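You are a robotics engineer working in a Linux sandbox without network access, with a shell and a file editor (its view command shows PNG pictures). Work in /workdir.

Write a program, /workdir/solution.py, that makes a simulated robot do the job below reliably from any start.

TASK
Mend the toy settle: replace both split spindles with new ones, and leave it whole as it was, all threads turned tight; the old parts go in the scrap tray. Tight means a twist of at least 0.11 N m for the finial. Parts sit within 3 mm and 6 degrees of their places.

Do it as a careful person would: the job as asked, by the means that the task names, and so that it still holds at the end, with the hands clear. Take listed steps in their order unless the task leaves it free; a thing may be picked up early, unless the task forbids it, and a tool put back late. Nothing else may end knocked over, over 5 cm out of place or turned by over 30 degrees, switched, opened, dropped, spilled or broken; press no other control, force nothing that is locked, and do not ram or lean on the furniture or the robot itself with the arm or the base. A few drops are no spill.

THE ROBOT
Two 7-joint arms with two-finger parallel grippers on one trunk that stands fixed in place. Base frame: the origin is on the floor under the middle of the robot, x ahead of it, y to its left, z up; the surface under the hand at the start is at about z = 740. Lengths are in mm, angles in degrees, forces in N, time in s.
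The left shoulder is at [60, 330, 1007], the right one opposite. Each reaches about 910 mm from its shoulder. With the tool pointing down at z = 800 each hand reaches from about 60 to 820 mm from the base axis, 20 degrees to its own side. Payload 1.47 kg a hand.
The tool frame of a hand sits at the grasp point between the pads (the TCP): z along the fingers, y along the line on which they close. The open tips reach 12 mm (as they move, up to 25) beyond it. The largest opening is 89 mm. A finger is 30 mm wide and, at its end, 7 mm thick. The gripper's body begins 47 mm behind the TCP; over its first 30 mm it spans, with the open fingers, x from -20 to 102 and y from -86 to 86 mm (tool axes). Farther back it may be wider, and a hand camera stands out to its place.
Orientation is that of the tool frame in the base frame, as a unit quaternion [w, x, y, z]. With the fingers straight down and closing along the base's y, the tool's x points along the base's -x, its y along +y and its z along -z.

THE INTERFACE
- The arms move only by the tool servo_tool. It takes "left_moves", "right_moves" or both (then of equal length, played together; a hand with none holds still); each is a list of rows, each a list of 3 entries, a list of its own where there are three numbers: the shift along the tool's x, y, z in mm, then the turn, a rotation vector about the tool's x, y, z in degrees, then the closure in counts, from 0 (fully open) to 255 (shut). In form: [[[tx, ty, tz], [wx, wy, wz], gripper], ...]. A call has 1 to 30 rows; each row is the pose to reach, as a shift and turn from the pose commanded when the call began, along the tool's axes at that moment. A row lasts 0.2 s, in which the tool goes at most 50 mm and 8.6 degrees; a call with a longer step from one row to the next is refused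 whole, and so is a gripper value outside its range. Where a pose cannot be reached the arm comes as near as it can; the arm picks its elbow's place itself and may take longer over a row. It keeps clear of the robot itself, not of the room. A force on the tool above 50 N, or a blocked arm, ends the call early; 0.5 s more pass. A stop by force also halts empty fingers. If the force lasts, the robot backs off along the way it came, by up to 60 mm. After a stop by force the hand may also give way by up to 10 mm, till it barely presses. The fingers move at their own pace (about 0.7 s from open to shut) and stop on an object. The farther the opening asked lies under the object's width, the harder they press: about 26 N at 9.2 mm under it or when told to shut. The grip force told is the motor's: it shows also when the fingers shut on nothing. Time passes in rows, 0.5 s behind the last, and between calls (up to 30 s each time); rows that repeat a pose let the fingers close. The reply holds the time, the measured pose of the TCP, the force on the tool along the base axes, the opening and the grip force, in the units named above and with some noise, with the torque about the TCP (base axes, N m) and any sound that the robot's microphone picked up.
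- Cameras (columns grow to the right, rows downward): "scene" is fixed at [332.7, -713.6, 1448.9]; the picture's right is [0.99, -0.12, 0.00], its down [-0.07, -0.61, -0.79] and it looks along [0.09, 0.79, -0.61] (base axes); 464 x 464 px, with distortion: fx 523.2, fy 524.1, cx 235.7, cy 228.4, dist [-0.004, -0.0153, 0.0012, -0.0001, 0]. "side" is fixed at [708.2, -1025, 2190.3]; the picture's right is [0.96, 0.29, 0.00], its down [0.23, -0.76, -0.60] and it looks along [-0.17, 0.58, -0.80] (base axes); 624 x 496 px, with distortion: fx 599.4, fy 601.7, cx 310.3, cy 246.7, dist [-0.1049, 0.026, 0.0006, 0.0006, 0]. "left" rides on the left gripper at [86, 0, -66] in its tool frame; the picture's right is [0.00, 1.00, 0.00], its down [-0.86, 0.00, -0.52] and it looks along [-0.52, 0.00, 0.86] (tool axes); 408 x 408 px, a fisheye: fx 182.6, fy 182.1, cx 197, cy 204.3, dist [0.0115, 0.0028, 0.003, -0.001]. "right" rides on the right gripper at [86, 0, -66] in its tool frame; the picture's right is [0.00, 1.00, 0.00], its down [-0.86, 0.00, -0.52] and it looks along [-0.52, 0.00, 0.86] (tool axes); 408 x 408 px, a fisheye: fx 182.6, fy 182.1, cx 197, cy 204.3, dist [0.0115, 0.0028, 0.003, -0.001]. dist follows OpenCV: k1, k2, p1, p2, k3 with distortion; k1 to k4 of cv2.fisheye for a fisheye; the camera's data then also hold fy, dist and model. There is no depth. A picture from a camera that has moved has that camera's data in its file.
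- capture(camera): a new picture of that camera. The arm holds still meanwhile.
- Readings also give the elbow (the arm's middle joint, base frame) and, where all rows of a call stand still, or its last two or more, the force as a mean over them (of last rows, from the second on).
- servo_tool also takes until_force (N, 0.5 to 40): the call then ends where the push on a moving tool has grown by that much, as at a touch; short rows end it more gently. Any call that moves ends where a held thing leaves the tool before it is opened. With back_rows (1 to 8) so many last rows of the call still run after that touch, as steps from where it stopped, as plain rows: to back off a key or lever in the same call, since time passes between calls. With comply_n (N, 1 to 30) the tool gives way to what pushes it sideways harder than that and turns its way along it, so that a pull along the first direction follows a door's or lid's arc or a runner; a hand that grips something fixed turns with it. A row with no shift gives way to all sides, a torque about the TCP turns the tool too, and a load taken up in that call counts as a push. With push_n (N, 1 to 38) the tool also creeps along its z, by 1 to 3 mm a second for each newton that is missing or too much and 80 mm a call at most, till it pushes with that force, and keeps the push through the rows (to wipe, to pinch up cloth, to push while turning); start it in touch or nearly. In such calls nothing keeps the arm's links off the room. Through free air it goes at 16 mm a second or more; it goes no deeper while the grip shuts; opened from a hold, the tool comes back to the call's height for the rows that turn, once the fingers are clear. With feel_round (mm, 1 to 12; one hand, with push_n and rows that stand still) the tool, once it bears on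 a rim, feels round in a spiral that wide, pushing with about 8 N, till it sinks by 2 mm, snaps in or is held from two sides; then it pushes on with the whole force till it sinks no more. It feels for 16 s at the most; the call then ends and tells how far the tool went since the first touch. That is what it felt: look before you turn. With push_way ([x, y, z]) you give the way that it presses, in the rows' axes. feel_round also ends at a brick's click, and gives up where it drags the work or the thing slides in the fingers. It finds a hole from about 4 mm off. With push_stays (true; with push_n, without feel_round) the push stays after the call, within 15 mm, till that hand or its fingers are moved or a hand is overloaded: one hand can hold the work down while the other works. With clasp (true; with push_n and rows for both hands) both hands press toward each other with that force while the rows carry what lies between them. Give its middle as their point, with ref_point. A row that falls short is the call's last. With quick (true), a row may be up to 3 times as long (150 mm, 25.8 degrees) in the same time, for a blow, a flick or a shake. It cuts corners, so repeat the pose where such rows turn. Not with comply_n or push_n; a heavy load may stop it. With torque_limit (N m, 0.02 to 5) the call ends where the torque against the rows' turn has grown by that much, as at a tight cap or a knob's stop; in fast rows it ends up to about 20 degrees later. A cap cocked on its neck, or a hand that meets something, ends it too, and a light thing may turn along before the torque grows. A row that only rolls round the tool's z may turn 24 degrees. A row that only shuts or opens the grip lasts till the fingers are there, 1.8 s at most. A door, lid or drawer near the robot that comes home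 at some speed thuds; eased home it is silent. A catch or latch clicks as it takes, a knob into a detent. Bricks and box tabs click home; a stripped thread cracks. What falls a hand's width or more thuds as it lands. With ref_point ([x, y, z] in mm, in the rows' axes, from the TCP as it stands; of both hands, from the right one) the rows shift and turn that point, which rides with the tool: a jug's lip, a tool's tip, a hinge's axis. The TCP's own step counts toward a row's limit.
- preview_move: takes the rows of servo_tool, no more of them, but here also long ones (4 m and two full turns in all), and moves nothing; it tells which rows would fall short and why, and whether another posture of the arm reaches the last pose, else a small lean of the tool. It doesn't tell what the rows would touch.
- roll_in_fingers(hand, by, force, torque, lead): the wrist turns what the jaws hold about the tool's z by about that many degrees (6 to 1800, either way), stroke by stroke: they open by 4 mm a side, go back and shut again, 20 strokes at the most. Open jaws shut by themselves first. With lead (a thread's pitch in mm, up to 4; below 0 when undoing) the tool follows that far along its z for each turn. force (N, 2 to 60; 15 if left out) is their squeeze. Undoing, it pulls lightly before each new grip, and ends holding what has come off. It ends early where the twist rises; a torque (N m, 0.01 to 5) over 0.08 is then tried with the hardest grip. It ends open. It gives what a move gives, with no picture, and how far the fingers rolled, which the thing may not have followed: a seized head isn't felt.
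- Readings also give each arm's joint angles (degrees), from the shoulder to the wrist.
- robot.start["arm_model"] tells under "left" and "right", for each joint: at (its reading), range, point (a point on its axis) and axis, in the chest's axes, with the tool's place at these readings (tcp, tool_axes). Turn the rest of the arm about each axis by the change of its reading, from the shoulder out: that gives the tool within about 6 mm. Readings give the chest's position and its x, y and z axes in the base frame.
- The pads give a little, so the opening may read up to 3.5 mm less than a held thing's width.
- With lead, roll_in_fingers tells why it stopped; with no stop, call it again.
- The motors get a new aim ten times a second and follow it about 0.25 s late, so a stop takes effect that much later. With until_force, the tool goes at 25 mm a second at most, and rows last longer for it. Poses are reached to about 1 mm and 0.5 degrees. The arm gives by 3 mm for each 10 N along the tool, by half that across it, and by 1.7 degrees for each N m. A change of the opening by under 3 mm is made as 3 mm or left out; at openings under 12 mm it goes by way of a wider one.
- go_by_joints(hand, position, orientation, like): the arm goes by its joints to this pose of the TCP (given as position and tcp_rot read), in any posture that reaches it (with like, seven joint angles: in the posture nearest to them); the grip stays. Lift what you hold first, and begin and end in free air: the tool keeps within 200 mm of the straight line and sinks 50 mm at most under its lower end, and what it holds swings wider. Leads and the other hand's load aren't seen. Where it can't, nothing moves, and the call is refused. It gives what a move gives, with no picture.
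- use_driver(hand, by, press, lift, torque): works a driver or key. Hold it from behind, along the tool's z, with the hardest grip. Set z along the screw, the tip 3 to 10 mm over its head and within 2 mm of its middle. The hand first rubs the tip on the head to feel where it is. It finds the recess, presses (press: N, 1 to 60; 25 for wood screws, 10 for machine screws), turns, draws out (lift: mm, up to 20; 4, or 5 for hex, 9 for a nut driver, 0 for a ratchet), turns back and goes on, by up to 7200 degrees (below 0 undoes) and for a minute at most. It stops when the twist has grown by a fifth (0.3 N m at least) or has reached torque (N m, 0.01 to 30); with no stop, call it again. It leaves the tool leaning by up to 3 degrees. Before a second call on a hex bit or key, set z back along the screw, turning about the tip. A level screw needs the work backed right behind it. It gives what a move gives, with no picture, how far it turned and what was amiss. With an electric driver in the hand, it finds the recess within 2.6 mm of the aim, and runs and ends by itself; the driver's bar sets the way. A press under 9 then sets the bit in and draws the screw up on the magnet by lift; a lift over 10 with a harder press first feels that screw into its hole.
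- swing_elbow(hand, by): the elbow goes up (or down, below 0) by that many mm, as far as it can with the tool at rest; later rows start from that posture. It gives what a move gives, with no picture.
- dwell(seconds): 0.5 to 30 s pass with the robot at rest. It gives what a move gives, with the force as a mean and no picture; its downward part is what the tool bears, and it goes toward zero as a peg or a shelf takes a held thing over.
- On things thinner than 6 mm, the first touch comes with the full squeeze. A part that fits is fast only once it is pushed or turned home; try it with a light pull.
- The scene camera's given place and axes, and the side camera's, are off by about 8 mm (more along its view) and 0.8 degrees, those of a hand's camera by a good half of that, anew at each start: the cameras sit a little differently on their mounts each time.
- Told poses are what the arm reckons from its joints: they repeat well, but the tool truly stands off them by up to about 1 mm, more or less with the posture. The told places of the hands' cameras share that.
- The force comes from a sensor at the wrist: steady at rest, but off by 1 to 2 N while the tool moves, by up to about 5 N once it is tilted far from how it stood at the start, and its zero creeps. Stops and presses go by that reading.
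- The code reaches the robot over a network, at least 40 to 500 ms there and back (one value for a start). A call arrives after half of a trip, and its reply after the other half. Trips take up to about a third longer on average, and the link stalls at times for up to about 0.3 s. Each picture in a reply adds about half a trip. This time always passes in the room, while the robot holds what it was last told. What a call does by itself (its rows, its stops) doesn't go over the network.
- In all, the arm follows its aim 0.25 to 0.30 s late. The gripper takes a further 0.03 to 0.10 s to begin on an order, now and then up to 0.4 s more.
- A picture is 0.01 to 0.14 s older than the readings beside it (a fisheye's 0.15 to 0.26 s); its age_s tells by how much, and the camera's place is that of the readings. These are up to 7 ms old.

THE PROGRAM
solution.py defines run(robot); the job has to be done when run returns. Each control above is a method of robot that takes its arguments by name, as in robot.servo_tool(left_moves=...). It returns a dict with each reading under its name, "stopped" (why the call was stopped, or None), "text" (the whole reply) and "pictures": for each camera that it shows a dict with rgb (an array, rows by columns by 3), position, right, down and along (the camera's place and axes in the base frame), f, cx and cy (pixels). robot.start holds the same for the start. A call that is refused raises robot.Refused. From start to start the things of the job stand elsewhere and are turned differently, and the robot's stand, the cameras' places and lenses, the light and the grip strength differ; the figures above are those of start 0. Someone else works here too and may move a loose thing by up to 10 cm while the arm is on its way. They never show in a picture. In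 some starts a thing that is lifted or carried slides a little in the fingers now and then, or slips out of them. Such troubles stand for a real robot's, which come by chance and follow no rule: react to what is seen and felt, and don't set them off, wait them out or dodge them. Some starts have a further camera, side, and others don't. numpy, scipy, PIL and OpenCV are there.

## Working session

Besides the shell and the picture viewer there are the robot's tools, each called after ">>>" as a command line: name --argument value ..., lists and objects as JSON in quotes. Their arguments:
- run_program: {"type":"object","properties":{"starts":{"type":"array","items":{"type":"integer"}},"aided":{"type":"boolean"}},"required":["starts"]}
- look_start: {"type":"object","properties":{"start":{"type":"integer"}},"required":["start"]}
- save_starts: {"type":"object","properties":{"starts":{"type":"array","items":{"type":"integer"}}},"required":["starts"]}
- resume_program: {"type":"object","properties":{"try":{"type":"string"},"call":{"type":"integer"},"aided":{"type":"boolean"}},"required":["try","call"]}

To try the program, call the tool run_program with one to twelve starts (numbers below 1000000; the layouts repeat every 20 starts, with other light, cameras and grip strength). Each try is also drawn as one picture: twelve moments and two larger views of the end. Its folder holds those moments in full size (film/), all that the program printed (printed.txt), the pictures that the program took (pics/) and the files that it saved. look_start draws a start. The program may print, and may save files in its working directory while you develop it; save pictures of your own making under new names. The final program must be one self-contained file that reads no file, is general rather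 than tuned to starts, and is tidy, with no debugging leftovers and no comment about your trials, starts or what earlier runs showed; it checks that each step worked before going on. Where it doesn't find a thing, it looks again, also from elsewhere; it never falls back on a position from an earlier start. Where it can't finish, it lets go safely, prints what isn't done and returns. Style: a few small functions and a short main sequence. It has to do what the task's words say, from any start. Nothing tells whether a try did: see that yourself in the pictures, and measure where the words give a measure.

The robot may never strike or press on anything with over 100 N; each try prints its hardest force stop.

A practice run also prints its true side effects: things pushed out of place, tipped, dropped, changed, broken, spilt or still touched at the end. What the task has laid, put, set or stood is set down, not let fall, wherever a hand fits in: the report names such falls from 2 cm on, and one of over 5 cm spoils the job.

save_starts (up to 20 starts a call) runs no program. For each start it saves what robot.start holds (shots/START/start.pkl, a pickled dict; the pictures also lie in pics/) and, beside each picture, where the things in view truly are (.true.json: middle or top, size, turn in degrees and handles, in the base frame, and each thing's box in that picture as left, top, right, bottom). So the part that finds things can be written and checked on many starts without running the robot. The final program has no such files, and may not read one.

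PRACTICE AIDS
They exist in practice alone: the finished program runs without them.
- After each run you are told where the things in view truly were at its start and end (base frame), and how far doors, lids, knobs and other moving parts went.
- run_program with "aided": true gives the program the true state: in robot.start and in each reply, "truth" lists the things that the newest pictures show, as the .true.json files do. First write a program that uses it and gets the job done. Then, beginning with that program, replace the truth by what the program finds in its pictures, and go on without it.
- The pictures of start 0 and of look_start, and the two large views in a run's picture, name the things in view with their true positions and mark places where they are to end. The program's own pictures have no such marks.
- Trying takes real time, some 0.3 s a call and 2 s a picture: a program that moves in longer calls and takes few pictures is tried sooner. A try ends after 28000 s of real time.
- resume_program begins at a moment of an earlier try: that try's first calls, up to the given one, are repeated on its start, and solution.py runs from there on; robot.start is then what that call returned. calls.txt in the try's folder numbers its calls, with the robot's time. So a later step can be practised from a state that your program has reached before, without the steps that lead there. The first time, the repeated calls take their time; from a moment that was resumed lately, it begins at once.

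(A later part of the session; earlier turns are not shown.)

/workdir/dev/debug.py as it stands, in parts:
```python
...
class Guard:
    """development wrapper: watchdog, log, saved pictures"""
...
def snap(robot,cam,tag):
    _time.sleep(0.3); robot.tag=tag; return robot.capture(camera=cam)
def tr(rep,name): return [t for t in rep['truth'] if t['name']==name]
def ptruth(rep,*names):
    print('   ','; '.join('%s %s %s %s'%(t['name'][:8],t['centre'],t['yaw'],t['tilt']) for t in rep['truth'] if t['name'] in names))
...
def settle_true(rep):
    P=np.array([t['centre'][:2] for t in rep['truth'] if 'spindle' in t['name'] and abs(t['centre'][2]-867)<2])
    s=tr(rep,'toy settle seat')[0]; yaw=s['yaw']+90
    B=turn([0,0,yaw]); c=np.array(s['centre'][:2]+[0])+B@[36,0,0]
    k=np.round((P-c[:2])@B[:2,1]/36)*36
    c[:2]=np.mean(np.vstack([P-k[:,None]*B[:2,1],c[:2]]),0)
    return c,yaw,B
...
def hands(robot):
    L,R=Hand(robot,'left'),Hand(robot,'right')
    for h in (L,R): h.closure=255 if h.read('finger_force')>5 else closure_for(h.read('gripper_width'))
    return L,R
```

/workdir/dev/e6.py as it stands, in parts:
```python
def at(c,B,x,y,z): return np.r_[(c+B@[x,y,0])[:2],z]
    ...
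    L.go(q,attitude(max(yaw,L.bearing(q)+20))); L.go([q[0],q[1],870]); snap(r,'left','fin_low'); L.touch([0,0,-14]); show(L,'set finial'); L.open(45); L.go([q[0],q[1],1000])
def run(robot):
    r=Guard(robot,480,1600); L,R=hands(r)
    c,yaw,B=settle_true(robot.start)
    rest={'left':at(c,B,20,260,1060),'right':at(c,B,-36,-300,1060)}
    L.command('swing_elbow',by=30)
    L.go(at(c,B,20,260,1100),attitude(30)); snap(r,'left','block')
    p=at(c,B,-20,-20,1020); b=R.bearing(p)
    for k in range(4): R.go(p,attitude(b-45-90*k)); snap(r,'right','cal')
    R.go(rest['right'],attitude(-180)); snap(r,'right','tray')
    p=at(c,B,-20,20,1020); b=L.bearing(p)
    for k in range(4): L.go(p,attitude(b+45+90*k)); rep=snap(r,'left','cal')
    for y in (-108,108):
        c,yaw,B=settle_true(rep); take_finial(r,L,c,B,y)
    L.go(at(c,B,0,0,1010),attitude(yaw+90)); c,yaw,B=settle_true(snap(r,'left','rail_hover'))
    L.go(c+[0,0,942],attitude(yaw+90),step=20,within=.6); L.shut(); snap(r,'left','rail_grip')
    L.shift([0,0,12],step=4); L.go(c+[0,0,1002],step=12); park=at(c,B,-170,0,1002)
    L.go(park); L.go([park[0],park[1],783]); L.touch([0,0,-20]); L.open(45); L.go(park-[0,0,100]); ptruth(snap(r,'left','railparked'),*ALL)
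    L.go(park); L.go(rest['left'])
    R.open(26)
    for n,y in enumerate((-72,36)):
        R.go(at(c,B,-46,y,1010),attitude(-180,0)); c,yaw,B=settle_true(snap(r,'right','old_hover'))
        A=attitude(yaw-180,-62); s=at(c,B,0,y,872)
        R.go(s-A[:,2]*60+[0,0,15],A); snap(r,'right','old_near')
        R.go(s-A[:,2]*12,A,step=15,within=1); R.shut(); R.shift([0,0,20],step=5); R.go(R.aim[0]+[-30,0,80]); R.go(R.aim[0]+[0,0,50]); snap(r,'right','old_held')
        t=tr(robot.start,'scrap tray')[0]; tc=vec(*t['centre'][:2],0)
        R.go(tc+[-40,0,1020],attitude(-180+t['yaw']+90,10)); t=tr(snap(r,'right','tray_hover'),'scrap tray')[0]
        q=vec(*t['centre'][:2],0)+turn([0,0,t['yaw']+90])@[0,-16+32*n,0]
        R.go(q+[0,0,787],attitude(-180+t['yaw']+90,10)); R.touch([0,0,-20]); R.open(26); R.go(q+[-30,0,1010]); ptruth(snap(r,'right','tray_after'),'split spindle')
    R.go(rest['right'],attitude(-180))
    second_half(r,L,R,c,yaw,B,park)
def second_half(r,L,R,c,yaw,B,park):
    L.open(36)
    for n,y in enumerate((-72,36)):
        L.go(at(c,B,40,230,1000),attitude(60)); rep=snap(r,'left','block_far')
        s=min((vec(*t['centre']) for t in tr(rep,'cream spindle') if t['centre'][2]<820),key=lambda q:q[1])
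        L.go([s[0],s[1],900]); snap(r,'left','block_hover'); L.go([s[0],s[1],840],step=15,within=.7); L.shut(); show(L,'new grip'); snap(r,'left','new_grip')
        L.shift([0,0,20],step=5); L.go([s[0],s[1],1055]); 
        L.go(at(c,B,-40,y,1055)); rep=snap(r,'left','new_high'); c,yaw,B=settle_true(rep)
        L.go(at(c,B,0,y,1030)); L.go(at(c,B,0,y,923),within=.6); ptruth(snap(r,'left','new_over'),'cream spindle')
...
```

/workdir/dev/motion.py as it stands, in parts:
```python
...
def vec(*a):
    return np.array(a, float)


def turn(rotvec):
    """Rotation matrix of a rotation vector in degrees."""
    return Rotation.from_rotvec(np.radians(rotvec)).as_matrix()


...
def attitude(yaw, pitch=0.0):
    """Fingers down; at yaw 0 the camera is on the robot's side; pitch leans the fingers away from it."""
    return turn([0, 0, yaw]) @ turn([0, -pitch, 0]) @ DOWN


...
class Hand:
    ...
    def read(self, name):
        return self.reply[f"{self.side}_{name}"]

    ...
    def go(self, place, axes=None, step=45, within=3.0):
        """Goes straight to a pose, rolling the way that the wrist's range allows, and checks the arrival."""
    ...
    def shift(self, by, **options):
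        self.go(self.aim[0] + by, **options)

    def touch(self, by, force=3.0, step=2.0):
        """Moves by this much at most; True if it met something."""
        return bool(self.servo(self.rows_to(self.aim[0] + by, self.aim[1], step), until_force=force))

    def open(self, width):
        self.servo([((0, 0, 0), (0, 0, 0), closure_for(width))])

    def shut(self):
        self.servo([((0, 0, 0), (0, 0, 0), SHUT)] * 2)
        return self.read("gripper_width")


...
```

>>> run_program --starts '[1]' --aided true

```text
start 1: the program crashed; ended at 241 s after 139 calls; force stops 0; side effects: ws split4 is still touched; picture: runs/008_start1/film.png
truly, at the start (base frame, mm): toy settle seat middle [410.0, 40.0, 841.0], turned -90.0 degrees; cream spindle middle [446.0, 112.0, 867.0], turned -90.0 degrees; cream spindle middle [511.0, 286.0, 805.0], turned -84.0 degrees; cream spindle middle [446.0, 40.0, 867.0], turned -90.0 degrees; cream spindle middle [446.0, 4.0, 867.0], turned -90.0 degrees; cream spindle middle [516.0, 236.0, 805.0], turned -84.0 degrees; crest rail middle [446.0, 40.0, 928.0], turned -90.0 degrees; finial middle [446.0, 148.0, 950.0], turned -90.0 degrees; finial middle [446.0, -68.0, 950.0], turned -90.0 degrees; split spindle middle [446.0, 76.0, 867.0], turned -90.0 degrees; split spindle middle [446.0, -32.0, 867.0], turned -90.0 degrees; scrap top [517.0, -249.0, 745.0], turned -101.0 degrees; stubby wax brush middle [315.0, -300.0, 783.0], turned -90.0 degrees
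truly, at the end (base frame, mm): toy settle seat middle [410.0, 41.0, 841.0], turned -90.0 degrees; cream spindle middle [447.0, 113.0, 867.0], turned -90.0 degrees; cream spindle middle [511.0, 286.0, 805.0], turned -84.0 degrees; cream spindle middle [446.0, 41.0, 867.0], turned -90.0 degrees; cream spindle middle [446.0, 5.0, 867.0], turned -90.0 degrees; cream spindle middle [516.0, 236.0, 805.0], turned -84.0 degrees; crest rail middle [277.0, 40.0, 760.0], turned -90.0 degrees; finial middle [376.0, 136.0, 844.0], turned -154.0 degrees; finial middle [376.0, -54.0, 844.0], turned -136.0 degrees; split spindle middle [446.0, 77.0, 867.0], turned -90.0 degrees; split spindle middle [415.0, -32.0, 1017.0], turned -90.0 degrees; scrap top [517.0, -249.0, 745.0], turned -101.0 degrees; spindle block middle [513.0, 261.0, 753.0], turned -84.0 degrees; wooden clothes peg middle [575.0, 358.0, 748.0], turned -88.0 degrees; wooden clothes peg middle [575.0, 405.0, 748.0], turned -93.0 degrees; folded teal t-shirt middle [361.0, 485.0, 771.0], turned -89.0 degrees
stroke 7 [1.  0.3 0.4] [ 0.4 -0.1  2.8] [ 0.6 -0.6 -2.7] [ 0.2  0.6 -4.2] [445.7, -67.5, 968.3]
stroke 8 [ 0.4 -1.8  1.1] [-0.5  2.2  3.5] [ 0.6  2.1 -0.1] [ 0.4 -0.1  0.1] [446.1, -67.9, 969.6]
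    toy sett [411.0, 40.0, 841.0] -90.0 0; finial [447.0, 148.0, 950.0] -90.0 0; finial [446.0, -68.0, 984.0] 149.0 0
set finial t 116.9 [375.7, -55.1, 855.9] F [0.5, -0.1, 0.1] T [0.02, 0.08, -0.01] w 25.0 27.6 el [126.1, 230.1, 1279.0] J [61.3, 13.7, -11.1, 119.5, 3.5, 47.2, -132.0] 
stroke 7 [ 0.7 -0.4  0.3] [-0.2  0.6  2.4] [ 0.6 -0.3 -2.6] [ 0.6 -0.6 -4.7] [447.4, 148.3, 968.5]
stroke 8 [0.6 1.1 0.4] [0.4 0.  0.2] [0.5 0.4 0.1] [0.3 0.3 0.1] [447.2, 148.2, 970.6]
    toy sett [411.0, 40.0, 841.0] -90.0 0; finial [447.0, 148.0, 984.0] 151.0 0; finial [377.0, -54.0, 844.0] -136.0 0
set finial t 200.8 [376.1, 135.0, 855.6] F [0.4, 0.3, 0.2] T [-0.04, 0.06, 0.0] w 25.0 28.1 el [77.0, 342.1, 1304.0] J [54.9, -9.3, -23.4, 146.3, -5.5, 42.4, -144.1] 
    toy sett [411.0, 41.0, 841.0] -90.0 0; cream sp [447.0, 112.0, 867.0] -90.0 0; cream sp [511.0, 286.0, 805.0] -84.0 0; cream sp [447.0, 41.0, 867.0] -90.0 0; cream sp [447.0, 5.0, 867.0] -90.0 0; cream sp [516.0, 236.0, 805.0] -84.0 0; crest ra [277.0, 40.0, 760.0] -90.0 0; finial [376.0, 136.0, 844.0] -153.0 0; finial [376.0, -54.0, 844.0] -136.0 0; split sp [447.0, 77.0, 867.0] -90.0 0; split sp [447.0, -31.0, 867.0] -90.0 0
Traceback (most recent call last):
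  File "solution.py", line 243, in run
    t=tr(robot.start,'scrap tray')[0]; tc=vec(*t['centre'][:2],0)
      ~~~~~~~~~~~~~~~~~~~~~~~~~~~~^^^
IndexError: list index out of range
```

```bash
cd /workdir; cut -c1-230 runs/008_start1/log.txt | sed 's/q\[[^]]*\]//' | head -150; tail -5 runs/008_start1/calls.txt | cut -c1-200
```

```text
1 swing {'by': 30} t=1.1 rt=1 l [346.1, 183.2, 1174.8]  F[0.0, -0.3, 0.3] T[0.04, 0.01, 0.0] w88.9/0.0 el[26.8, 424.8, 1287.0] J[59.8, -28.9, -21.4, 107.1, -10.2, 100.0, -141.0] left hand out of reach, ap
      T cream  [446, 112, 867] -90 0; cream  [446, 4, 867] -90 0; cream  [446, 40, 867] -90 0; cream  [511, 286, 805] -84 0; cream  [516, 236, 805] -84 0; crest  [446, 40, 928] -90 0; finial [446, -68, 950] -90 0; finial [446, 148
2 servo  t=2.1 rt=2 l [346.1, 183.5, 1175.2]  F[0.0, -0.2, 0.2] T[0.03, 0.0, 0.0] w88.9/0.0 el[16.0, 411.9, 1290.0] J[52.3, -27.7, -16.7, 107.2, -7.7, 99.4, -113.9] 
3 servo  t=4.5 rt=4 l [465.4, 299.6, 1099.7]  F[0.3, -0.1, 0.1] T[0.03, 0.04, 0.0] w88.9/0.1 el[50.0, 387.2, 1299.2] J[47.8, -17.7, -36.2, 109.3, -10.3, 85.1, -136.2] 
      T spindl [513, 261, 753] -84 0
4 capture left snap_000_block
5 servo  t=6.5 rt=9 r [426.4, 20.1, 1020.2]  F[0.4, -0.3, 0.5] T[0.04, 0.05, 0.0] w88.9/0.1 el[113.0, -268.2, 1293.1] J[61.1, 6.0, -18.2, 101.3, 1.8, 73.2, -136.4] 
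6 capture right snap_001_cal
7 servo  t=8.5 rt=12 r [425.9, 19.7, 1020.2]  F[0.3, -0.1, -0.2] T[0.03, 0.03, -0.01] w88.9/0.1 el[113.0, -268.2, 1293.1] J[61.7, 5.9, -19.0, 101.4, 1.9, 73.2, -46.2] 
8 servo  t=9.3 rt=13 r [425.5, 19.8, 1019.9]  F[0.4, -0.6, -0.2] T[0.08, 0.06, 0.01] w88.9/0.0 el[111.9, -270.2, 1293.9] J[61.7, 5.6, -18.9, 101.9, 2.1, 72.7, -46.5] 
9 capture right snap_002_cal
10 servo  t=11.1 rt=16 r [425.9, 19.8, 1020.3]  F[0.4, -0.2, 0.0] T[0.03, 0.05, 0.01] w88.9/0.0 el[112.1, -269.0, 1294.0] J[62.5, 5.6, -19.8, 101.8, 2.1, 72.7, 43.5] 
11 servo  t=11.9 rt=17 r [425.6, 20.0, 1020.2]  F[0.4, 0.0, 0.1] T[0.01, 0.07, 0.01] w88.9/0.0 el[112.1, -269.0, 1294.0] J[62.5, 5.6, -19.8, 101.9, 2.1, 72.7, 43.3] 
12 capture right snap_003_cal
13 servo  t=13.8 rt=20 r [426.4, 19.9, 1019.7]  F[0.0, 0.1, 0.1] T[-0.02, 0.02, 0.0] w88.9/0.1 el[112.1, -268.0, 1292.8] J[63.5, 5.9, -20.9, 101.7, 2.3, 72.8, 133.3] 
14 servo  t=14.6 rt=21 r [426.5, 20.1, 1020.4]  F[0.1, -0.1, -0.2] T[0.03, 0.01, 0.0] w88.9/0.1 el[112.1, -268.0, 1292.8] J[63.5, 5.9, -20.9, 101.6, 2.3, 72.8, 133.2] 
15 capture right snap_004_cal
16 servo  t=16.4 rt=23 r [426.2, 20.3, 1020.4]  F[0.2, 0.1, -0.2] T[-0.01, 0.03, -0.01] w88.9/0.2 el[113.8, -269.1, 1293.0] J[57.3, 5.8, -14.4, 101.4, 1.5, 73.1, 42.2] 
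17 servo  t=19.1 rt=26 r [409.8, -259.2, 1060.3]  F[0.3, 0.1, 0.1] T[-0.02, 0.02, -0.01] w88.9/0.0 el[16.0, -423.1, 1286.2] J[49.9, -28.4, -30.0, 124.4, -14.0, 81.0, 25.2] 
      T scrap  [517, -249, 755] -101 0
18 capture right snap_005_tray
19 servo  t=21.4 rt=29 l [426.0, 59.1, 1019.3]  F[0.4, -0.2, 0.3] T[0.02, 0.07, 0.0] w88.9/0.1 el[89.8, 318.1, 1302.9] J[59.1, -4.6, -21.8, 113.0, -1.8, 71.4, -133.3] 
      T spindl [513, 261, 753] -84 0
20 capture left snap_006_cal
21 servo  t=23.9 rt=33 l [425.8, 60.5, 1020.5]  F[0.1, 0.0, 0.0] T[0.0, 0.02, 0.0] w88.9/0.1 el[87.1, 317.8, 1303.0] J[53.1, -4.7, -16.2, 113.2, -1.3, 71.3, -44.1] 
22 servo  t=24.7 rt=34 l [426.0, 60.6, 1019.3]  F[-0.2, 0.1, 0.0] T[0.0, -0.03, 0.0] w88.9/0.0 el[87.1, 317.8, 1303.0] J[53.1, -4.7, -16.2, 113.3, -1.3, 71.2, -44.1] 
23 capture left snap_007_cal
24 servo  t=26.5 rt=37 l [426.2, 59.6, 1019.6]  F[0.6, 0.1, 0.2] T[-0.01, 0.08, 0.0] w88.9/0.0 el[87.0, 315.2, 1303.1] J[47.6, -4.2, -10.8, 112.9, -0.9, 71.6, 45.9] 
25 servo  t=27.3 rt=37 l [425.9, 60.4, 1019.5]  F[0.3, 0.2, 0.3] T[-0.02, 0.05, 0.0] w88.9/0.1 el[87.0, 315.2, 1303.1] J[47.7, -4.4, -10.9, 113.0, -0.9, 71.6, 45.7] 
26 capture left snap_008_cal
27 servo  t=29.2 rt=40 l [426.0, 60.5, 1020.0]  F[0.0, 0.1, -0.2] T[-0.01, -0.01, 0.0] w88.9/0.0 el[85.1, 314.0, 1302.9] J[42.4, -4.4, -5.8, 113.1, -0.5, 71.5, 135.4] 
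28 servo  t=30.0 rt=40 l [426.0, 60.5, 1020.0]  F[0.3, -0.2, -0.1] T[0.03, 0.04, -0.01] w88.9/0.1 el[85.1, 314.0, 1302.9] J[42.5, -4.4, -5.9, 113.1, -0.5, 71.5, 135.4] 
29 capture left snap_009_cal
30 servo  t=33.6 rt=44 l [425.9, 60.1, 1020.8]  F[0.3, 0.1, 0.3] T[-0.02, 0.03, 0.0] w88.9/0.1 el[85.0, 317.0, 1303.1] J[46.9, -4.8, -10.1, 113.3, -0.8, 71.1, -159.4] 
31 servo  t=35.6 rt=46 l [446.5, -67.1, 1005.6]  F[0.2, -0.1, 0.3] T[0.01, 0.03, 0.0] w88.9/0.0 el[140.0, 230.0, 1276.1] J[56.1, 15.5, -12.0, 91.4, 3.0, 73.4, -152.3] 
32 capture left snap_010_fin_hover
33 servo  t=38.1 rt=49 l [446.2, -68.3, 1004.4]  F[0.2, 0.0, 0.1] T[0.01, 0.03, 0.0] w39.8/0.1 el[141.1, 229.1, 1274.8] J[56.2, 15.7, -11.9, 91.3, 3.0, 73.3, -151.8] 
34 servo  t=39.3 rt=50 l [446.5, -68.0, 965.7]  F[0.3, -0.2, 0.2] T[0.01, 0.03, 0.0] w39.8/0.0 el[143.1, 226.1, 1273.1] J[55.7, 16.7, -11.2, 96.3, 3.1, 67.4, -151.9] 
35 capture left snap_011_fin_at
36 servo  t=46.5 rt=62 l [446.1, -69.0, 965.6]  F[0.4, -0.8, 0.2] T[0.08, 0.05, -0.01] w37.8/0.0 el[143.1, 226.1, 1273.1] J[55.8, 16.6, -11.1, 96.5, 3.1, 67.1, -152.1] 
      T finial [446, -68, 951] -151 0
37 servo  t=53.3 rt=71 l [446.2, -68.0, 965.5]  F[0.4, -0.2, 0.2] T[0.03, 0.06, -0.01] w38.2/0.0 el[144.0, 228.1, 1273.9] J[54.7, 16.3, -10.1, 96.8, 2.9, 66.8, -152.0] 
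      T finial [446, -68, 952] 149 0
38 servo  t=60.3 rt=82 l [446.3, -68.5, 965.8]  F[0.4, 0.0, 0.2] T[0.0, 0.05, 0.0] w37.8/0.0 el[144.0, 227.0, 1272.9] J[54.8, 16.5, -10.2, 96.4, 3.0, 67.2, -152.0] 
      T finial [446, -68, 952] 89 0
39 servo  t=67.2 rt=91 l [445.6, -68.4, 965.6]  F[-0.1, -0.2, 0.2] T[0.03, -0.02, -0.01] w37.8/0.2 el[144.1, 228.0, 1273.9] J[54.3, 16.4, -9.6, 96.7, 2.7, 67.0, -151.8] 
      T finial [446, -68, 953] 29 0
40 servo  t=74.2 rt=99 l [446.7, -67.6, 966.4]  F[0.1, -0.1, 0.1] T[0.01, 0.02, -0.01] w37.8/0.1 el[145.0, 230.0, 1274.0] J[52.9, 16.2, -8.1, 96.8, 2.3, 66.9, -151.7] 
      T finial [446, -68, 954] -31 0
41 servo  t=81.0 rt=107 l [446.3, -67.6, 965.9]  F[0.4, 0.2, 0.2] T[-0.03, 0.05, -0.01] w37.8/0.1 el[144.0, 227.0, 1273.0] J[55.0, 16.5, -10.5, 96.4, 3.0, 67.3, -152.2] 
      T finial [446, -68, 955] -91 0
42 servo  t=82.2 rt=109 l [446.0, -68.1, 965.9]  F[0.7, 0.3, 0.4] T[-0.02, 0.03, 0.0] w24.6/27.7 el[143.8, 226.2, 1273.1] J[55.1, 16.5, -10.5, 96.4, 3.1, 67.4, -151.9] 
43 servo  t=83.4 rt=111 l [446.0, -68.1, 965.9]  F[1.0, 0.3, 0.4] T[-0.01, 0.06, 0.0] w24.6/27.6 el[143.8, 226.2, 1273.1] J[55.1, 16.5, -10.5, 96.4, 3.1, 67.4, -151.9] 
44 servo  t=86.7 rt=118 l [446.0, -67.6, 966.8]  F[0.0, 0.5, 2.8] T[-0.07, 0.17, -0.02] w24.6/27.6 el[105.0, 184.0, 1261.9] J[88.1, 23.6, -50.7, 95.7, 19.1, 70.0, 137.6] 
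      T finial [446, -68, 956] -151 0
45 servo  t=87.9 rt=121 l [446.0, -67.6, 966.8]  F[0.4, -0.1, 2.8] T[0.01, 0.17, -0.01] w24.6/28.3 el[106.0, 183.2, 1262.0] J[88.1, 23.7, -50.7, 95.6, 19.1, 70.2, 137.5] 
46 servo  t=88.8 rt=122 l [445.8, -67.7, 966.8]  F[1.2, -0.7, -1.0] T[-0.05, 0.18, 0.01] w24.6/28.5 el[106.0, 183.2, 1262.0] J[88.0, 23.7, -50.6, 95.5, 19.0, 70.3, 137.5] 
      T cream  [446, 112, 868] -90 0; cream  [446, 4, 868] -90 0; cream  [446, 40, 868] -90 0; split  [446, -32, 868] -90 0; split  [446, 76, 868] -90 0; toy se [410, 40, 842] -90 0
47 servo  t=90.0 rt=124 l [445.8, -67.6, 966.8]  F[0.6, -0.6, -2.7] T[-0.02, 0.12, -0.01] w24.6/28.0 el[106.0, 183.2, 1262.0] J[88.0, 23.7, -50.6, 95.5, 19.1, 70.3, 137.4] 
48 servo  t=90.8 rt=125 l [445.7, -67.1, 967.9]  F[0.2, 0.6, -4.4] T[0.01, 0.11, -0.02] w24.6/28.0 el[106.1, 184.0, 1263.0] J[88.1, 23.5, -50.7, 95.6, 18.9, 70.3, 137.5] 
      T cream  [446, 5, 868] -90 0; crest  [446, 41, 929] -90 0; finial [446, -67, 957] -151 0; finial [446, 149, 950] -90 0; split  [446, -31, 868] -90 0; toy se [410, 41, 842] -90 0
49 servo  t=91.9 rt=127 l [445.7, -67.5, 968.3]  F[0.2, 0.6, -4.2] T[0.03, 0.14, -0.02] w24.6/28.1 el[105.9, 183.8, 1261.8] J[88.1, 23.5, -50.7, 95.4, 18.9, 70.4, 137.5] 
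      T cream  [446, 4, 869] -90 0; split  [446, -32, 869] -90 0; toy se [410, 40, 842] -90 0
50 servo  t=92.9 rt=128 l [446.1, -69.0, 966.9]  F[0.4, -2.1, 1.2] T[0.05, 0.19, 0.01] w24.6/28.1 el[106.0, 183.1, 1262.2] J[87.9, 23.8, -50.5, 95.3, 19.1, 70.2, 137.4] 
      T cream  [446, 3, 867] -90 0; cream  [446, 39, 867] -90 0; cream  [447, 111, 867] -90 0; crest  [446, 39, 928] -90 0; finial [446, -69, 956] -151 0; finial [447, 147, 950] -90 0; split  [446, -33, 867] -90 0; split  [446, 75
51 servo  t=93.9 rt=129 l [446.1, -67.9, 965.6]  F[0.2, -0.2, 0.2] T[0.03, 0.03, 0.0] w37.8/0.0 el[106.0, 183.1, 1262.2] J[87.9, 23.7, -50.5, 95.6, 19.1, 70.1, 137.3] 
      T finial [446, -69, 956] -152 0
52 servo  t=97.1 rt=131 l [445.8, -68.0, 965.7]  F[0.3, -0.1, 0.6] T[0.01, 0.05, 0.0] w37.8/0.0 el[145.0, 229.9, 1273.8] J[53.0, 16.1, -8.1, 96.9, 2.2, 66.8, -151.6] 
53 servo  t=98.3 rt=133 l [445.8, -68.3, 965.9]  F[0.8, -1.7, 1.0] T[-0.01, 0.1, -0.02] w25.0/28.1 el[145.0, 229.9, 1273.8] J[53.1, 16.1, -8.1, 96.9, 2.3, 66.8, -151.6] 
      T cream  [446, 4, 867] -90 0; cream  [446, 40, 867] -90 0; cream  [447, 112, 867] -90 0; crest  [447, 40, 928] -90 0; finial [446, -68, 956] -152 0; finial [447, 148, 950] -90 0; split  [446, -32, 867] -90 0; split  [446, 76
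54 servo  t=99.5 rt=135 l [445.8, -68.3, 965.9]  F[0.4, -1.8, 1.1] T[-0.06, 0.05, -0.02] w25.0/28.5 el[145.0, 229.9, 1273.8] J[53.1, 16.1, -8.1, 96.9, 2.3, 66.8, -151.6] 
55 servo  t=102.7 rt=141 l [446.4, -67.3, 966.6]  F[-0.2, 2.3, 3.3] T[0.01, 0.02, 0.0] w25.0/27.6 el[106.1, 185.0, 1263.2] J[87.7, 23.3, -50.2, 95.9, 18.9, 69.7, 137.6] 
      T cream  [446, 113, 867] -90 0; cream  [446, 41, 867] -90 0; cream  [446, 5, 867] -90 0; crest  [446, 41, 928] -90 0; finial [446, -68, 956] 149 0; finial [446, 149, 950] -90 0; split  [446, -31, 867] -90 0; split  [446, 77,
56 servo  t=103.8 rt=143 l [446.5, -67.4, 966.6]  F[-0.5, 2.2, 3.5] T[0.03, 0.05, -0.01] w25.0/27.9 el[106.1, 185.0, 1263.2] J[87.7, 23.3, -50.2, 95.8, 18.9, 69.8, 137.6] 
57 servo  t=104.6 rt=145 l [446.4, -67.4, 966.9]  F[0.5, 2.4, -0.1] T[0.03, 0.05, 0.0] w25.0/28.2 el[106.1, 185.0, 1263.2] J[87.6, 23.4, -50.1, 95.6, 18.8, 70.0, 137.7] 
      T finial [446, -68, 956] 149 1
58 servo  t=105.8 rt=147 l [446.3, -67.9, 967.6]  F[0.6, 2.1, -0.1] T[0.06, 0.07, 0.0] w25.0/28.0 el[106.1, 185.0, 1263.2] J[87.6, 23.4, -50.0, 95.6, 18.8, 70.0, 137.6] 
      T cream  [446, 4, 867] -90 0; cream  [446, 40, 867] -90 0; cream  [447, 112, 867] -90 0; crest  [447, 40, 928] -90 0; finial [446, -68, 957] 149 1; finial [447, 148, 950] -90 0; split  [446, -32, 867] -90 0; split  [447, 76,
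59 servo  t=106.6 rt=148 l [445.9, -68.3, 969.9]  F[0.4, -0.1, 0.4] T[0.02, 0.06, 0.0] w25.0/27.4 el[106.0, 185.8, 1263.1] J[87.6, 23.1, -50.1, 95.4, 18.7, 70.2, 137.7] 
      T finial [446, -69, 959] 149 0
60 servo  t=107.8 rt=150 l [446.1, -67.9, 969.6]  F[0.4, -0.1, 0.1] T[0.01, 0.05, 0.0] w25.0/28.0 el[106.0, 185.8, 1263.1] J[87.6, 23.2, -50.1, 95.4, 18.7, 70.2, 137.7] 
      T finial [446, -68, 959] 149 0
61 servo  t=108.6 rt=151 l [446.2, -68.0, 994.5]  F[0.3, 0.0, 0.0] T[0.0, 0.05, -0.01] w25.0/27.6 el[106.9, 189.9, 1266.0] J[87.3, 22.2, -50.3, 92.3, 17.6, 73.9, 138.4] 
      T finial [446, -68, 984] 149 0
62 capture left snap_012_fin_off
63 servo  t=112.2 rt=156 l [445.8, -68.3, 994.5]  F[0.4, -0.3, -0.4] T[0.03, 0.05, 0.0] w25.0/27.9 el[140.8, 230.0, 1275.1] J[55.6, 15.7, -11.2, 93.0, 3.0, 71.6, -135.9] 
      T finial [446, -68, 984] -136 0
64 servo  t=113.3 rt=157 l [375.8, -54.6, 1000.3]  F[0.4, -0.1, 0.2] T[0.02, 0.06, -0.01] w25.0/27.8 el[104.9, 270.9, 1295.0] J[58.8, 4.3, -8.5, 106.4, 0.7, 69.4, -130.0] 
      T finial [376, -54, 990] -136 0
65 servo  t=114.5 rt=159 l [375.9, -55.4, 870.8]  F[0.2, -0.1, 0.7] T[0.02, 0.04, -0.01] w25.0/27.7 el[123.0, 236.0, 1282.1] J[61.6, 12.2, -11.4, 118.8, 3.1, 49.2, -131.7] 
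      T finial [376, -55, 860] -136 0
66 capture left snap_013_fin_low
      T finial [376, -54, 860] -136 0
67 servo {'until_force': 3.0} t=116.9 rt=162 l [375.7, -55.1, 855.9]  F[0.5, -0.1, 0.1] T[0.02, 0.08, -0.01] w25.0/27.6 el[126.1, 230.1, 1279.0] J[61.3, 13.7, -11.1, 119.5, 3.5, 47.2, -132.0] 
      T finial [376, -55, 846] -136 0
68 servo  t=117.9 rt=163 l [375.7, -55.0, 855.9]  F[0.5, -0.3, 0.2] T[0.05, 0.06, -0.01] w45.2/0.1 el[126.2, 229.9, 1279.9] J[61.3, 13.7, -11.1, 119.5, 3.5, 47.2, -132.0] 
      T finial [376, -55, 844] -136 0
69 servo  t=119.5 rt=164 l [375.4, -54.6, 1000.9]  F[0.5, 0.1, 0.2] T[0.0, 0.07, -0.01] w45.2/0.0 el[103.8, 271.0, 1294.8] J[60.0, 4.2, -9.7, 106.4, 0.7, 69.4, -130.1] 
70 servo  t=121.0 rt=165 l [445.1, 148.6, 1004.3]  F[0.1, -0.3, 0.1] T[0.04, 0.01, -0.01] w45.2/0.1 el[72.0, 350.1, 1304.0] J[51.5, -10.8, -24.3, 121.2, -4.9, 68.5, -145.9] 
      T spindl [513, 261, 753] -84 0
71 capture left snap_014_fin_hover
72 servo  t=122.4 rt=167 l [445.2, 148.1, 1004.4]  F[0.4, -0.3, 0.2] T[0.04, 0.06, 0.0] w40.2/0.1 el[71.9, 349.1, 1304.0] J[51.5, -10.7, -24.3, 121.2, -4.9, 68.5, -145.9] 
73 servo  t=123.6 rt=168 l [447.6, 148.4, 965.9]  F[0.4, -0.1, 0.1] T[0.02, 0.05, -0.01] w40.2/0.0 el[79.1, 341.0, 1304.1] J[51.0, -8.5, -24.7, 125.6, -4.2, 62.2, -146.7] 
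74 capture left snap_015_fin_at
75 servo  t=130.8 rt=178 l [447.2, 147.6, 966.1]  F[0.3, -0.1, -0.2] T[0.02, 0.04, -0.01] w37.8/0.1 el[80.1, 341.0, 1304.0] J[51.7, -8.6, -25.4, 125.5, -3.9, 62.2, -146.9] 
      T cream  [447, 40, 867] -90 0; crest  [447, 41, 928] -90 0; finial [447, 149, 951] -151 0; split  [446, -31, 867] -90 0; toy se [411, 41, 841] -90 0
76 servo  t=137.6 rt=187 l [447.1, 148.1, 966.3]  F[0.2, 0.0, 0.2] T[0.0, 0.02, 0.0] w38.2/0.1 el[78.9, 341.2, 1304.1] J[50.8, -8.6, -24.5, 125.7, -4.1, 62.1, -146.9] 
      T crest  [447, 40, 928] -90 0; finial [447, 148, 952] 149 0; split  [446, -32, 867] -90 0; toy se [411, 40, 841] -90 0
77 servo  t=144.4 rt=196 l [447.1, 147.7, 966.1]  F[0.5, 0.0, 0.2] T[0.0, 0.07, 0.0] w37.8/0.1 el[78.9, 341.2, 1304.1] J[51.3, -8.6, -25.0, 125.6, -3.9, 62.1, -146.9] 
      T cream  [447, 4, 867] -90 0; finial [447, 148, 952] 90 0; split  [447, -32, 867] -90 0
78 servo  t=151.3 rt=206 l [447.2, 148.0, 966.3]  F[0.2, -0.1, -0.3] T[0.01, 0.03, 0.0] w37.8/0.0 el[80.0, 340.8, 1304.1] J[51.7, -8.6, -25.4, 125.5, -4.2, 62.3, -146.7] 
      T finial [447, 148, 953] 30 0
79 servo  t=158.1 rt=216 l [447.4, 148.0, 966.1]  F[0.1, -0.1, 0.1] T[0.01, 0.02, 0.0] w37.8/0.1 el[80.0, 340.8, 1304.1] J[51.2, -8.4, -24.8, 125.4, -4.1, 62.3, -146.9] 
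      T finial [447, 148, 954] -30 0
80 servo  t=164.8 rt=227 l [447.3, 148.2, 966.3]  F[0.3, 0.1, 0.0] T[-0.01, 0.05, 0.0] w37.8/0.1 el[79.0, 341.1, 1304.0] J[50.4, -8.5, -24.1, 125.6, -4.1, 62.2, -146.8] 
      T cream  [447, 5, 867] -90 0; crest  [447, 41, 928] -90 0; finial [376, -54, 844] -136 0; finial [447, 148, 955] -89 0; split  [447, -31, 867] -90 0
81 servo  t=166.2 rt=229 l [447.3, 148.1, 966.4]  F[0.8, -0.2, 0.0] T[0.0, 0.08, -0.02] w25.0/27.8 el[79.0, 341.1, 1304.0] J[50.3, -8.5, -24.0, 125.6, -4.1, 62.2, -146.7] 
      T cream  [447, 41, 867] -90 0; finial [377, -54, 844] -136 0; toy se [411, 41, 841] -90 0
82 servo  t=167.4 rt=231 l [447.3, 148.1, 966.4]  F[0.7, -0.4, 0.3] T[0.02, 0.05, -0.01] w25.0/27.8 el[79.0, 341.1, 1304.0] J[50.3, -8.5, -24.0, 125.6, -4.1, 62.2, -146.7] 
83 servo  t=170.6 rt=237 l [447.4, 148.4, 967.0]  F[-0.3, 0.5, 2.2] T[0.01, 0.06, -0.01] w24.6/27.6 el[72.9, 328.0, 1304.1] J[30.4, -7.8, -5.1, 125.5, -0.8, 62.2, 150.5] 
      T finial [447, 148, 956] -150 0
84 servo  t=171.8 rt=239 l [447.4, 148.4, 967.0]  F[-0.2, 0.6, 2.4] T[0.02, 0.07, 0.0] w24.6/27.6 el[72.9, 328.0, 1304.1] J[30.4, -7.8, -5.1, 125.5, -0.8, 62.2, 150.5] 
85 servo  t=172.6 rt=240 l [447.4, 148.4, 967.0]  F[1.2, -0.4, -2.0] T[-0.02, 0.02, 0.02] w24.6/27.9 el[72.1, 328.2, 1304.0] J[30.4, -7.9, -5.1, 125.5, -0.8, 62.2, 150.5] 
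86 servo  t=173.8 rt=242 l [447.4, 148.4, 967.0]  F[0.6, -0.3, -2.6] T[0.0, 0.06, 0.01] w24.6/28.0 el[72.1, 328.2, 1304.0] J[30.4, -7.9, -5.1, 125.5, -0.8, 62.2, 150.4] 
87 servo  t=174.6 rt=243 l [447.3, 148.2, 968.5]  F[0.4, -0.8, -4.5] T[0.09, 0.06, 0.0] w24.6/28.0 el[72.1, 328.2, 1304.0] J[30.4, -7.9, -5.0, 125.3, -1.0, 62.5, 150.6] 
      T cream  [447, 113, 869] -90 0; cream  [447, 41, 868] -90 0; cream  [447, 5, 868] -90 0; crest  [447, 41, 929] -90 0; finial [447, 148, 957] -150 0; split  [447, -31, 868] -90 0; split  [447, 77, 868] -90 0; toy se [411, 41,
88 servo  t=175.8 rt=245 l [447.4, 148.3, 968.5]  F[0.6, -0.6, -4.7] T[0.08, 0.04, 0.0] w24.6/27.7 el[72.1, 328.2, 1304.0] J[30.4, -7.9, -5.0, 125.4, -1.0, 62.5, 150.6] 
89 servo  t=176.6 rt=247 l [448.3, 149.3, 967.1]  F[1.1, 2.2, -0.3] T[0.02, 0.03, 0.0] w24.6/27.7 el[72.1, 328.2, 1304.0] J[30.3, -7.9, -5.1, 125.6, -0.8, 62.1, 150.4] 
      T cream  [447, 42, 867] -90 0; cream  [447, 6, 867] -90 0; cream  [448, 113, 867] -90 0; crest  [447, 42, 928] -90 0; finial [377, -53, 844] -136 0; finial [448, 149, 956] -150 0; split  [447, -30, 867] -90 0; split  [448, 7
90 servo  t=177.5 rt=248 l [447.0, 147.8, 966.6]  F[0.4, 0.5, 0.0] T[-0.07, 0.05, 0.0] w37.8/0.0 el[72.1, 328.2, 1304.0] J[30.4, -7.9, -5.0, 125.7, -0.8, 62.0, 150.6] 
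      T cream  [447, 41, 867] -90 0; toy se [411, 42, 841] -90 0
91 servo  t=180.8 rt=250 l [447.1, 148.1, 966.3]  F[0.6, 0.0, 0.1] T[0.0, 0.09, 0.0] w37.8/0.0 el[77.9, 339.9, 1304.0] J[49.3, -8.5, -23.0, 125.6, -3.7, 62.1, -147.2] 
92 servo  t=182.0 rt=252 l [447.6, 148.4, 966.4]  F[0.3, 0.9, 0.4] T[0.03, 0.05, -0.02] w25.0/27.6 el[79.2, 339.9, 1304.0] J[49.2, -8.4, -23.1, 125.5, -3.7, 62.2, -147.3] 
      T cream  [447, 5, 867] -90 0; crest  [447, 41, 928] -90 0; finial [377, -54, 844] -136 0; split  [447, -31, 867] -90 0; toy se [412, 41, 841] -90 0
93 servo  t=183.2 rt=253 l [447.6, 148.4, 966.4]  F[0.6, 1.1, 0.4] T[0.02, 0.06, -0.02] w25.0/27.6 el[79.2, 339.9, 1304.0] J[49.2, -8.4, -23.1, 125.5, -3.7, 62.2, -147.3] 
94 servo  t=186.3 rt=259 l [446.9, 148.1, 966.7]  F[0.0, 1.0, 0.8] T[-0.03, 0.06, 0.0] w25.0/27.7 el[73.0, 327.8, 1304.0] J[30.6, -7.7, -5.1, 125.4, -0.9, 62.4, 150.8] 
      T cream  [447, 112, 867] -90 0; cream  [447, 40, 867] -90 0; finial [447, 148, 956] 151 0; split  [447, 76, 867] -90 0; toy se [411, 40, 841] -90 0
95 servo  t=187.5 rt=261 l [447.0, 148.2, 966.7]  F[0.4, 0.0, 0.2] T[0.01, 0.06, 0.0] w25.0/28.2 el[73.0, 327.8, 1304.0] J[30.6, -7.7, -5.2, 125.4, -0.9, 62.4, 150.6] 
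96 servo  t=188.3 rt=263 l [447.1, 148.2, 969.0]  F[0.3, 0.3, -0.1] T[-0.04, 0.03, -0.01] w25.0/28.0 el[73.0, 327.8, 1304.0] J[30.6, -7.8, -5.2, 125.2, -0.9, 62.7, 150.6] 
      T finial [447, 148, 958] 151 0
97 servo  t=189.5 rt=264 l [446.9, 148.3, 968.7]  F[0.5, 0.4, 0.1] T[-0.06, 0.06, 0.0] w25.0/28.8 el[73.0, 327.8, 1304.0] J[30.6, -7.8, -5.2, 125.2, -0.9, 62.7, 150.6] 
98 servo  t=190.3 rt=265 l [447.2, 148.2, 970.6]  F[0.3, 0.2, 0.2] T[-0.02, 0.04, 0.0] w25.0/27.9 el[72.1, 327.8, 1304.1] J[30.6, -7.9, -5.2, 125.0, -0.9, 63.0, 150.6] 
      T finial [447, 148, 960] 151 0; scrap  [517, -249, 755] -101 0
99 servo  t=191.4 rt=267 l [447.2, 148.2, 970.6]  F[0.3, 0.3, 0.1] T[-0.04, 0.04, 0.0] w25.0/27.9 el[72.1, 327.8, 1304.1] J[30.6, -7.9, -5.2, 124.9, -0.9, 63.0, 150.6] 
100 servo  t=192.2 rt=268 l [446.8, 148.7, 994.7]  F[0.3, 0.1, 0.0] T[-0.01, 0.04, 0.0] w25.0/27.4 el[68.0, 331.1, 1304.8] J[30.4, -8.9, -4.9, 122.0, -0.9, 67.2, 150.7] 
      T finial [447, 148, 984] 151 0
101 capture left snap_016_fin_off
102 servo  t=195.8 rt=274 l [447.4, 148.0, 995.1]  F[0.4, -0.1, 0.1] T[0.02, 0.05, 0.0] w25.0/28.0 el[75.1, 346.0, 1304.0] J[51.5, -9.9, -24.8, 121.9, -4.4, 67.1, -151.0] 
      T finial [448, 148, 984] -154 0
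103 servo  t=196.9 rt=275 l [375.3, 135.1, 1000.5]  F[-0.1, -0.3, -0.1] T[0.04, 0.01, 0.0] w25.0/27.4 el[38.1, 392.8, 1297.0] J[55.1, -22.0, -20.4, 131.7, -8.2, 69.0, -141.2] 
135 237.4 s servo_tool
136 238.8 s servo_tool
137 239.8 s servo_tool
138 240.8 s servo_tool
139 241.1 s capture
```

```bash
cd /workdir/dev; python3 - <<'E'
s=open('e6.py').read()
a=s.index("def run(robot):"); b=s.index("def second_half")
new='''def run(robot):
    r=Guard(robot,380,1300); L,R=hands(r)
    c,yaw,B=vec(446.3,41,0),0.0,np.eye(3); park=vec(276.5,40.5,1002)
    rest={'left':at(c,B,20,260,1060),'right':at(c,B,-36,-300,1060)}
    for n,y in enumerate((-72,36)):
        if n:
            R.go(at(c,B,-46,y,1010),attitude(-180,0)); c,yaw,B=settle_true(snap(r,'right','old_hover'))
            A=attitude(yaw-180,-62); s=at(c,B,0,y,872)
            R.go(s-A[:,2]*60+[0,0,15],A); snap(r,'right','old_near')
            R.go(s-A[:,2]*12,A,step=15,within=1); R.shut(); R.shift([0,0,20],step=5); R.go(R.aim[0]+[-30,0,80]); R.go(R.aim[0]+[0,0,50]); snap(r,'right','old_held')
        tc=vec(517,-249,0)
        R.go(tc+[-40,0,1020],attitude(-191,10)); t=tr(snap(r,'right','tray_hover'),'scrap tray')[0]
        q=vec(*t['centre'][:2],0)+turn([0,0,t['yaw']+90])@[0,-16+32*n,0]
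        R.go(q+[0,0,787],attitude(-180+t['yaw']+90,10)); R.touch([0,0,-20]); R.open(26); R.go(q+[-30,0,1010]); ptruth(snap(r,'right','tray_after'),'split spindle')
    R.go(rest['right'],attitude(-180))
    second_half(r,L,R,c,yaw,B,park)
'''
open('e7.py','w').write(s[:a]+new+s[b:])
E
cat motion.py debug.py e7.py > ../solution.py; python3 -c "
import ast;ast.parse(open('../solution.py').read())"
```

```text
(no output)
```

>>> resume_program --try "008_start1" --call 138 --aided true

```text
start 1: the program ran to its end; ended at 580 s after 203 calls; force stops 0; side effects: none; picture: runs/009_start1/film.png
truly, at the start (base frame, mm): toy settle seat middle [410.0, 40.0, 841.0], turned -90.0 degrees; cream spindle middle [446.0, 112.0, 867.0], turned -90.0 degrees; cream spindle middle [511.0, 286.0, 805.0], turned -84.0 degrees; cream spindle middle [446.0, 40.0, 867.0], turned -90.0 degrees; cream spindle middle [446.0, 4.0, 867.0], turned -90.0 degrees; cream spindle middle [516.0, 236.0, 805.0], turned -84.0 degrees; crest rail middle [446.0, 40.0, 928.0], turned -90.0 degrees; finial middle [446.0, 148.0, 950.0], turned -90.0 degrees; finial middle [446.0, -68.0, 950.0], turned -90.0 degrees; split spindle middle [446.0, 76.0, 867.0], turned -90.0 degrees; split spindle middle [446.0, -32.0, 867.0], turned -90.0 degrees; scrap top [517.0, -249.0, 745.0], turned -101.0 degrees; stubby wax brush middle [315.0, -300.0, 783.0], turned -90.0 degrees
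truly, at the end (base frame, mm): toy settle seat middle [410.0, 42.0, 841.0], turned -91.0 degrees; cream spindle middle [448.0, 113.0, 867.0], turned -91.0 degrees; cream spindle middle [447.0, 77.0, 867.0], turned -86.0 degrees; cream spindle middle [446.0, 41.0, 867.0], turned -92.0 degrees; cream spindle middle [445.0, 5.0, 867.0], turned -92.0 degrees; cream spindle middle [444.0, -31.0, 867.0], turned -85.0 degrees; crest rail middle [446.0, 41.0, 928.0], turned -91.0 degrees; finial middle [449.0, 149.0, 950.0], turned 138.0 degrees; finial middle [443.0, -67.0, 950.0], turned 127.0 degrees; split spindle middle [517.0, -233.0, 753.0], turned -101.0 degrees; split spindle middle [510.0, -262.0, 753.0], turned -100.0 degrees; scrap top [517.0, -249.0, 745.0], turned -101.0 degrees; stubby wax brush middle [315.0, -300.0, 783.0], turned -90.0 degrees; spindle block middle [513.0, 261.0, 753.0], turned -84.0 degrees; brown wax pot middle [355.0, -360.0, 766.0], turned -90.0 degrees; scrap tray middle [517.0, -249.0, 755.0], turned -101.0 degrees
-68.0, 950.0] 127.0 0
first t 500.6 [448.6, 148.7, 971.5] F [1.1, 0.2, -3.2] T [-0.02, 0.06, 0.01] w 24.6 28.1 el [55.0, 290.1, 1302.0] J [-20.3, -11.0, 42.8, 124.8, 8.5, 63.3, -156.9] 
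(array([ 0.6,  0.4, -3. ]), array([-0.04,  0.09, -0.01]))
(array([ 0.5, -0.7, -4.4]), array([0.08, 0.12, 0.01]))
    toy sett [411.0, 42.0, 842.0] -91.0 0; finial [448.0, 149.0, 956.0] -143.0 0; finial [445.0, -67.0, 950.0] 127.0 0
stroke t 516.6 [448.5, 148.3, 970.9] F [0.9, 0.0, 0.1] T [-0.01, 0.12, 0.01] w 38.2 0.1 el [22.9, 106.7, 1201.1] J [-68.0, -51.9, 71.2, 121.1, 48.6, 83.9, 111.8] 
stroke t 524.2 [448.5, 147.5, 970.6] F [0.9, -0.1, 0.5] T [0.0, 0.12, 0.0] w 37.8 0.0 el [23.0, 109.1, 1202.9] J [-67.8, -51.4, 71.4, 121.1, 48.2, 83.5, 112.2] 
stroke t 532.2 [447.8, 147.5, 969.1] F [0.6, 0.3, 0.4] T [-0.05, 0.08, 0.01] w 37.8 0.0 el [23.1, 111.0, 1205.0] J [-67.5, -50.8, 71.6, 121.2, 47.8, 83.1, 112.5] 
stroke t 540.0 [448.3, 147.6, 968.5] F [0.8, 0.2, 0.1] T [-0.04, 0.11, 0.0] w 38.2 0.0 el [22.9, 111.9, 1206.9] J [-67.4, -50.3, 71.9, 121.2, 47.4, 82.6, 112.7] 
stroke t 548.0 [448.2, 147.4, 968.3] F [0.9, -0.1, 0.1] T [-0.02, 0.11, 0.01] w 37.8 0.1 el [23.9, 115.0, 1210.0] J [-67.1, -49.5, 72.0, 121.3, 46.9, 82.1, 113.0] 
    toy sett [410.0, 42.0, 841.0] -91.0 0; finial [448.0, 149.0, 951.0] 156.0 0; finial [443.0, -67.0, 950.0] 127.0 0
rolled t 575.1 [449.1, 148.9, 967.0] F [0.7, 0.5, 0.3] T [-0.08, 0.09, 0.01] w 35.9 0.0 el [59.2, 290.9, 1302.2] J [-20.5, -10.3, 43.2, 125.0, 8.0, 62.8, 7.8] the twist at the wrist rose to the torque asked for
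1059.9]
right_tcp_rot: [0.001, 1.0, -0.001, 0.0]
right_ft_force: [0.9, 0.6, 0.5]
right_mean force: [0.78, 0.62, 0.56]
right_ft_torque: [-0.1, 0.13, 0.02]
right_gripper_width: 26.5
right_finger_force: 0.1
right_joint angles: [80.4, -42.7, -48.3, 122.7, -30.5, 89.0, 41.5]
right_elbow: [70.1, -507.0, 1245.8]
chest position: [0.1, -0.0, 1006.9]
chest axes: [[1.0, 0.0, 0.0], [0.0, 1.0, 0.0], [0.0, 0.0, 1.0]]
fingers rolled: 353.0
strokes: 4
stopped: the twist at the wrist rose to the torque asked for
    toy sett [410.0, 42.0, 841.0] -91.0 0; cream sp [448.0, 113.0, 867.0] -91.0 0; cream sp [447.0, 77.0, 867.0] -86.0 0; cream sp [446.0, 41.0, 867.0] -92.0 0; cream sp [445.0, 5.0, 867.0] -92.0 0; cream sp [444.0, -31.0, 867.0] -85.0 0; crest ra [446.0, 41.0, 928.0] -91.0 0; finial [449.0, 149.0, 950.0] 138.0 0; finial [443.0, -67.0, 950.0] 127.0 0; split sp [517.0, -233.0, 753.0] -101.0 90; split sp [510.0, -262.0, 753.0] -100.0 90
```

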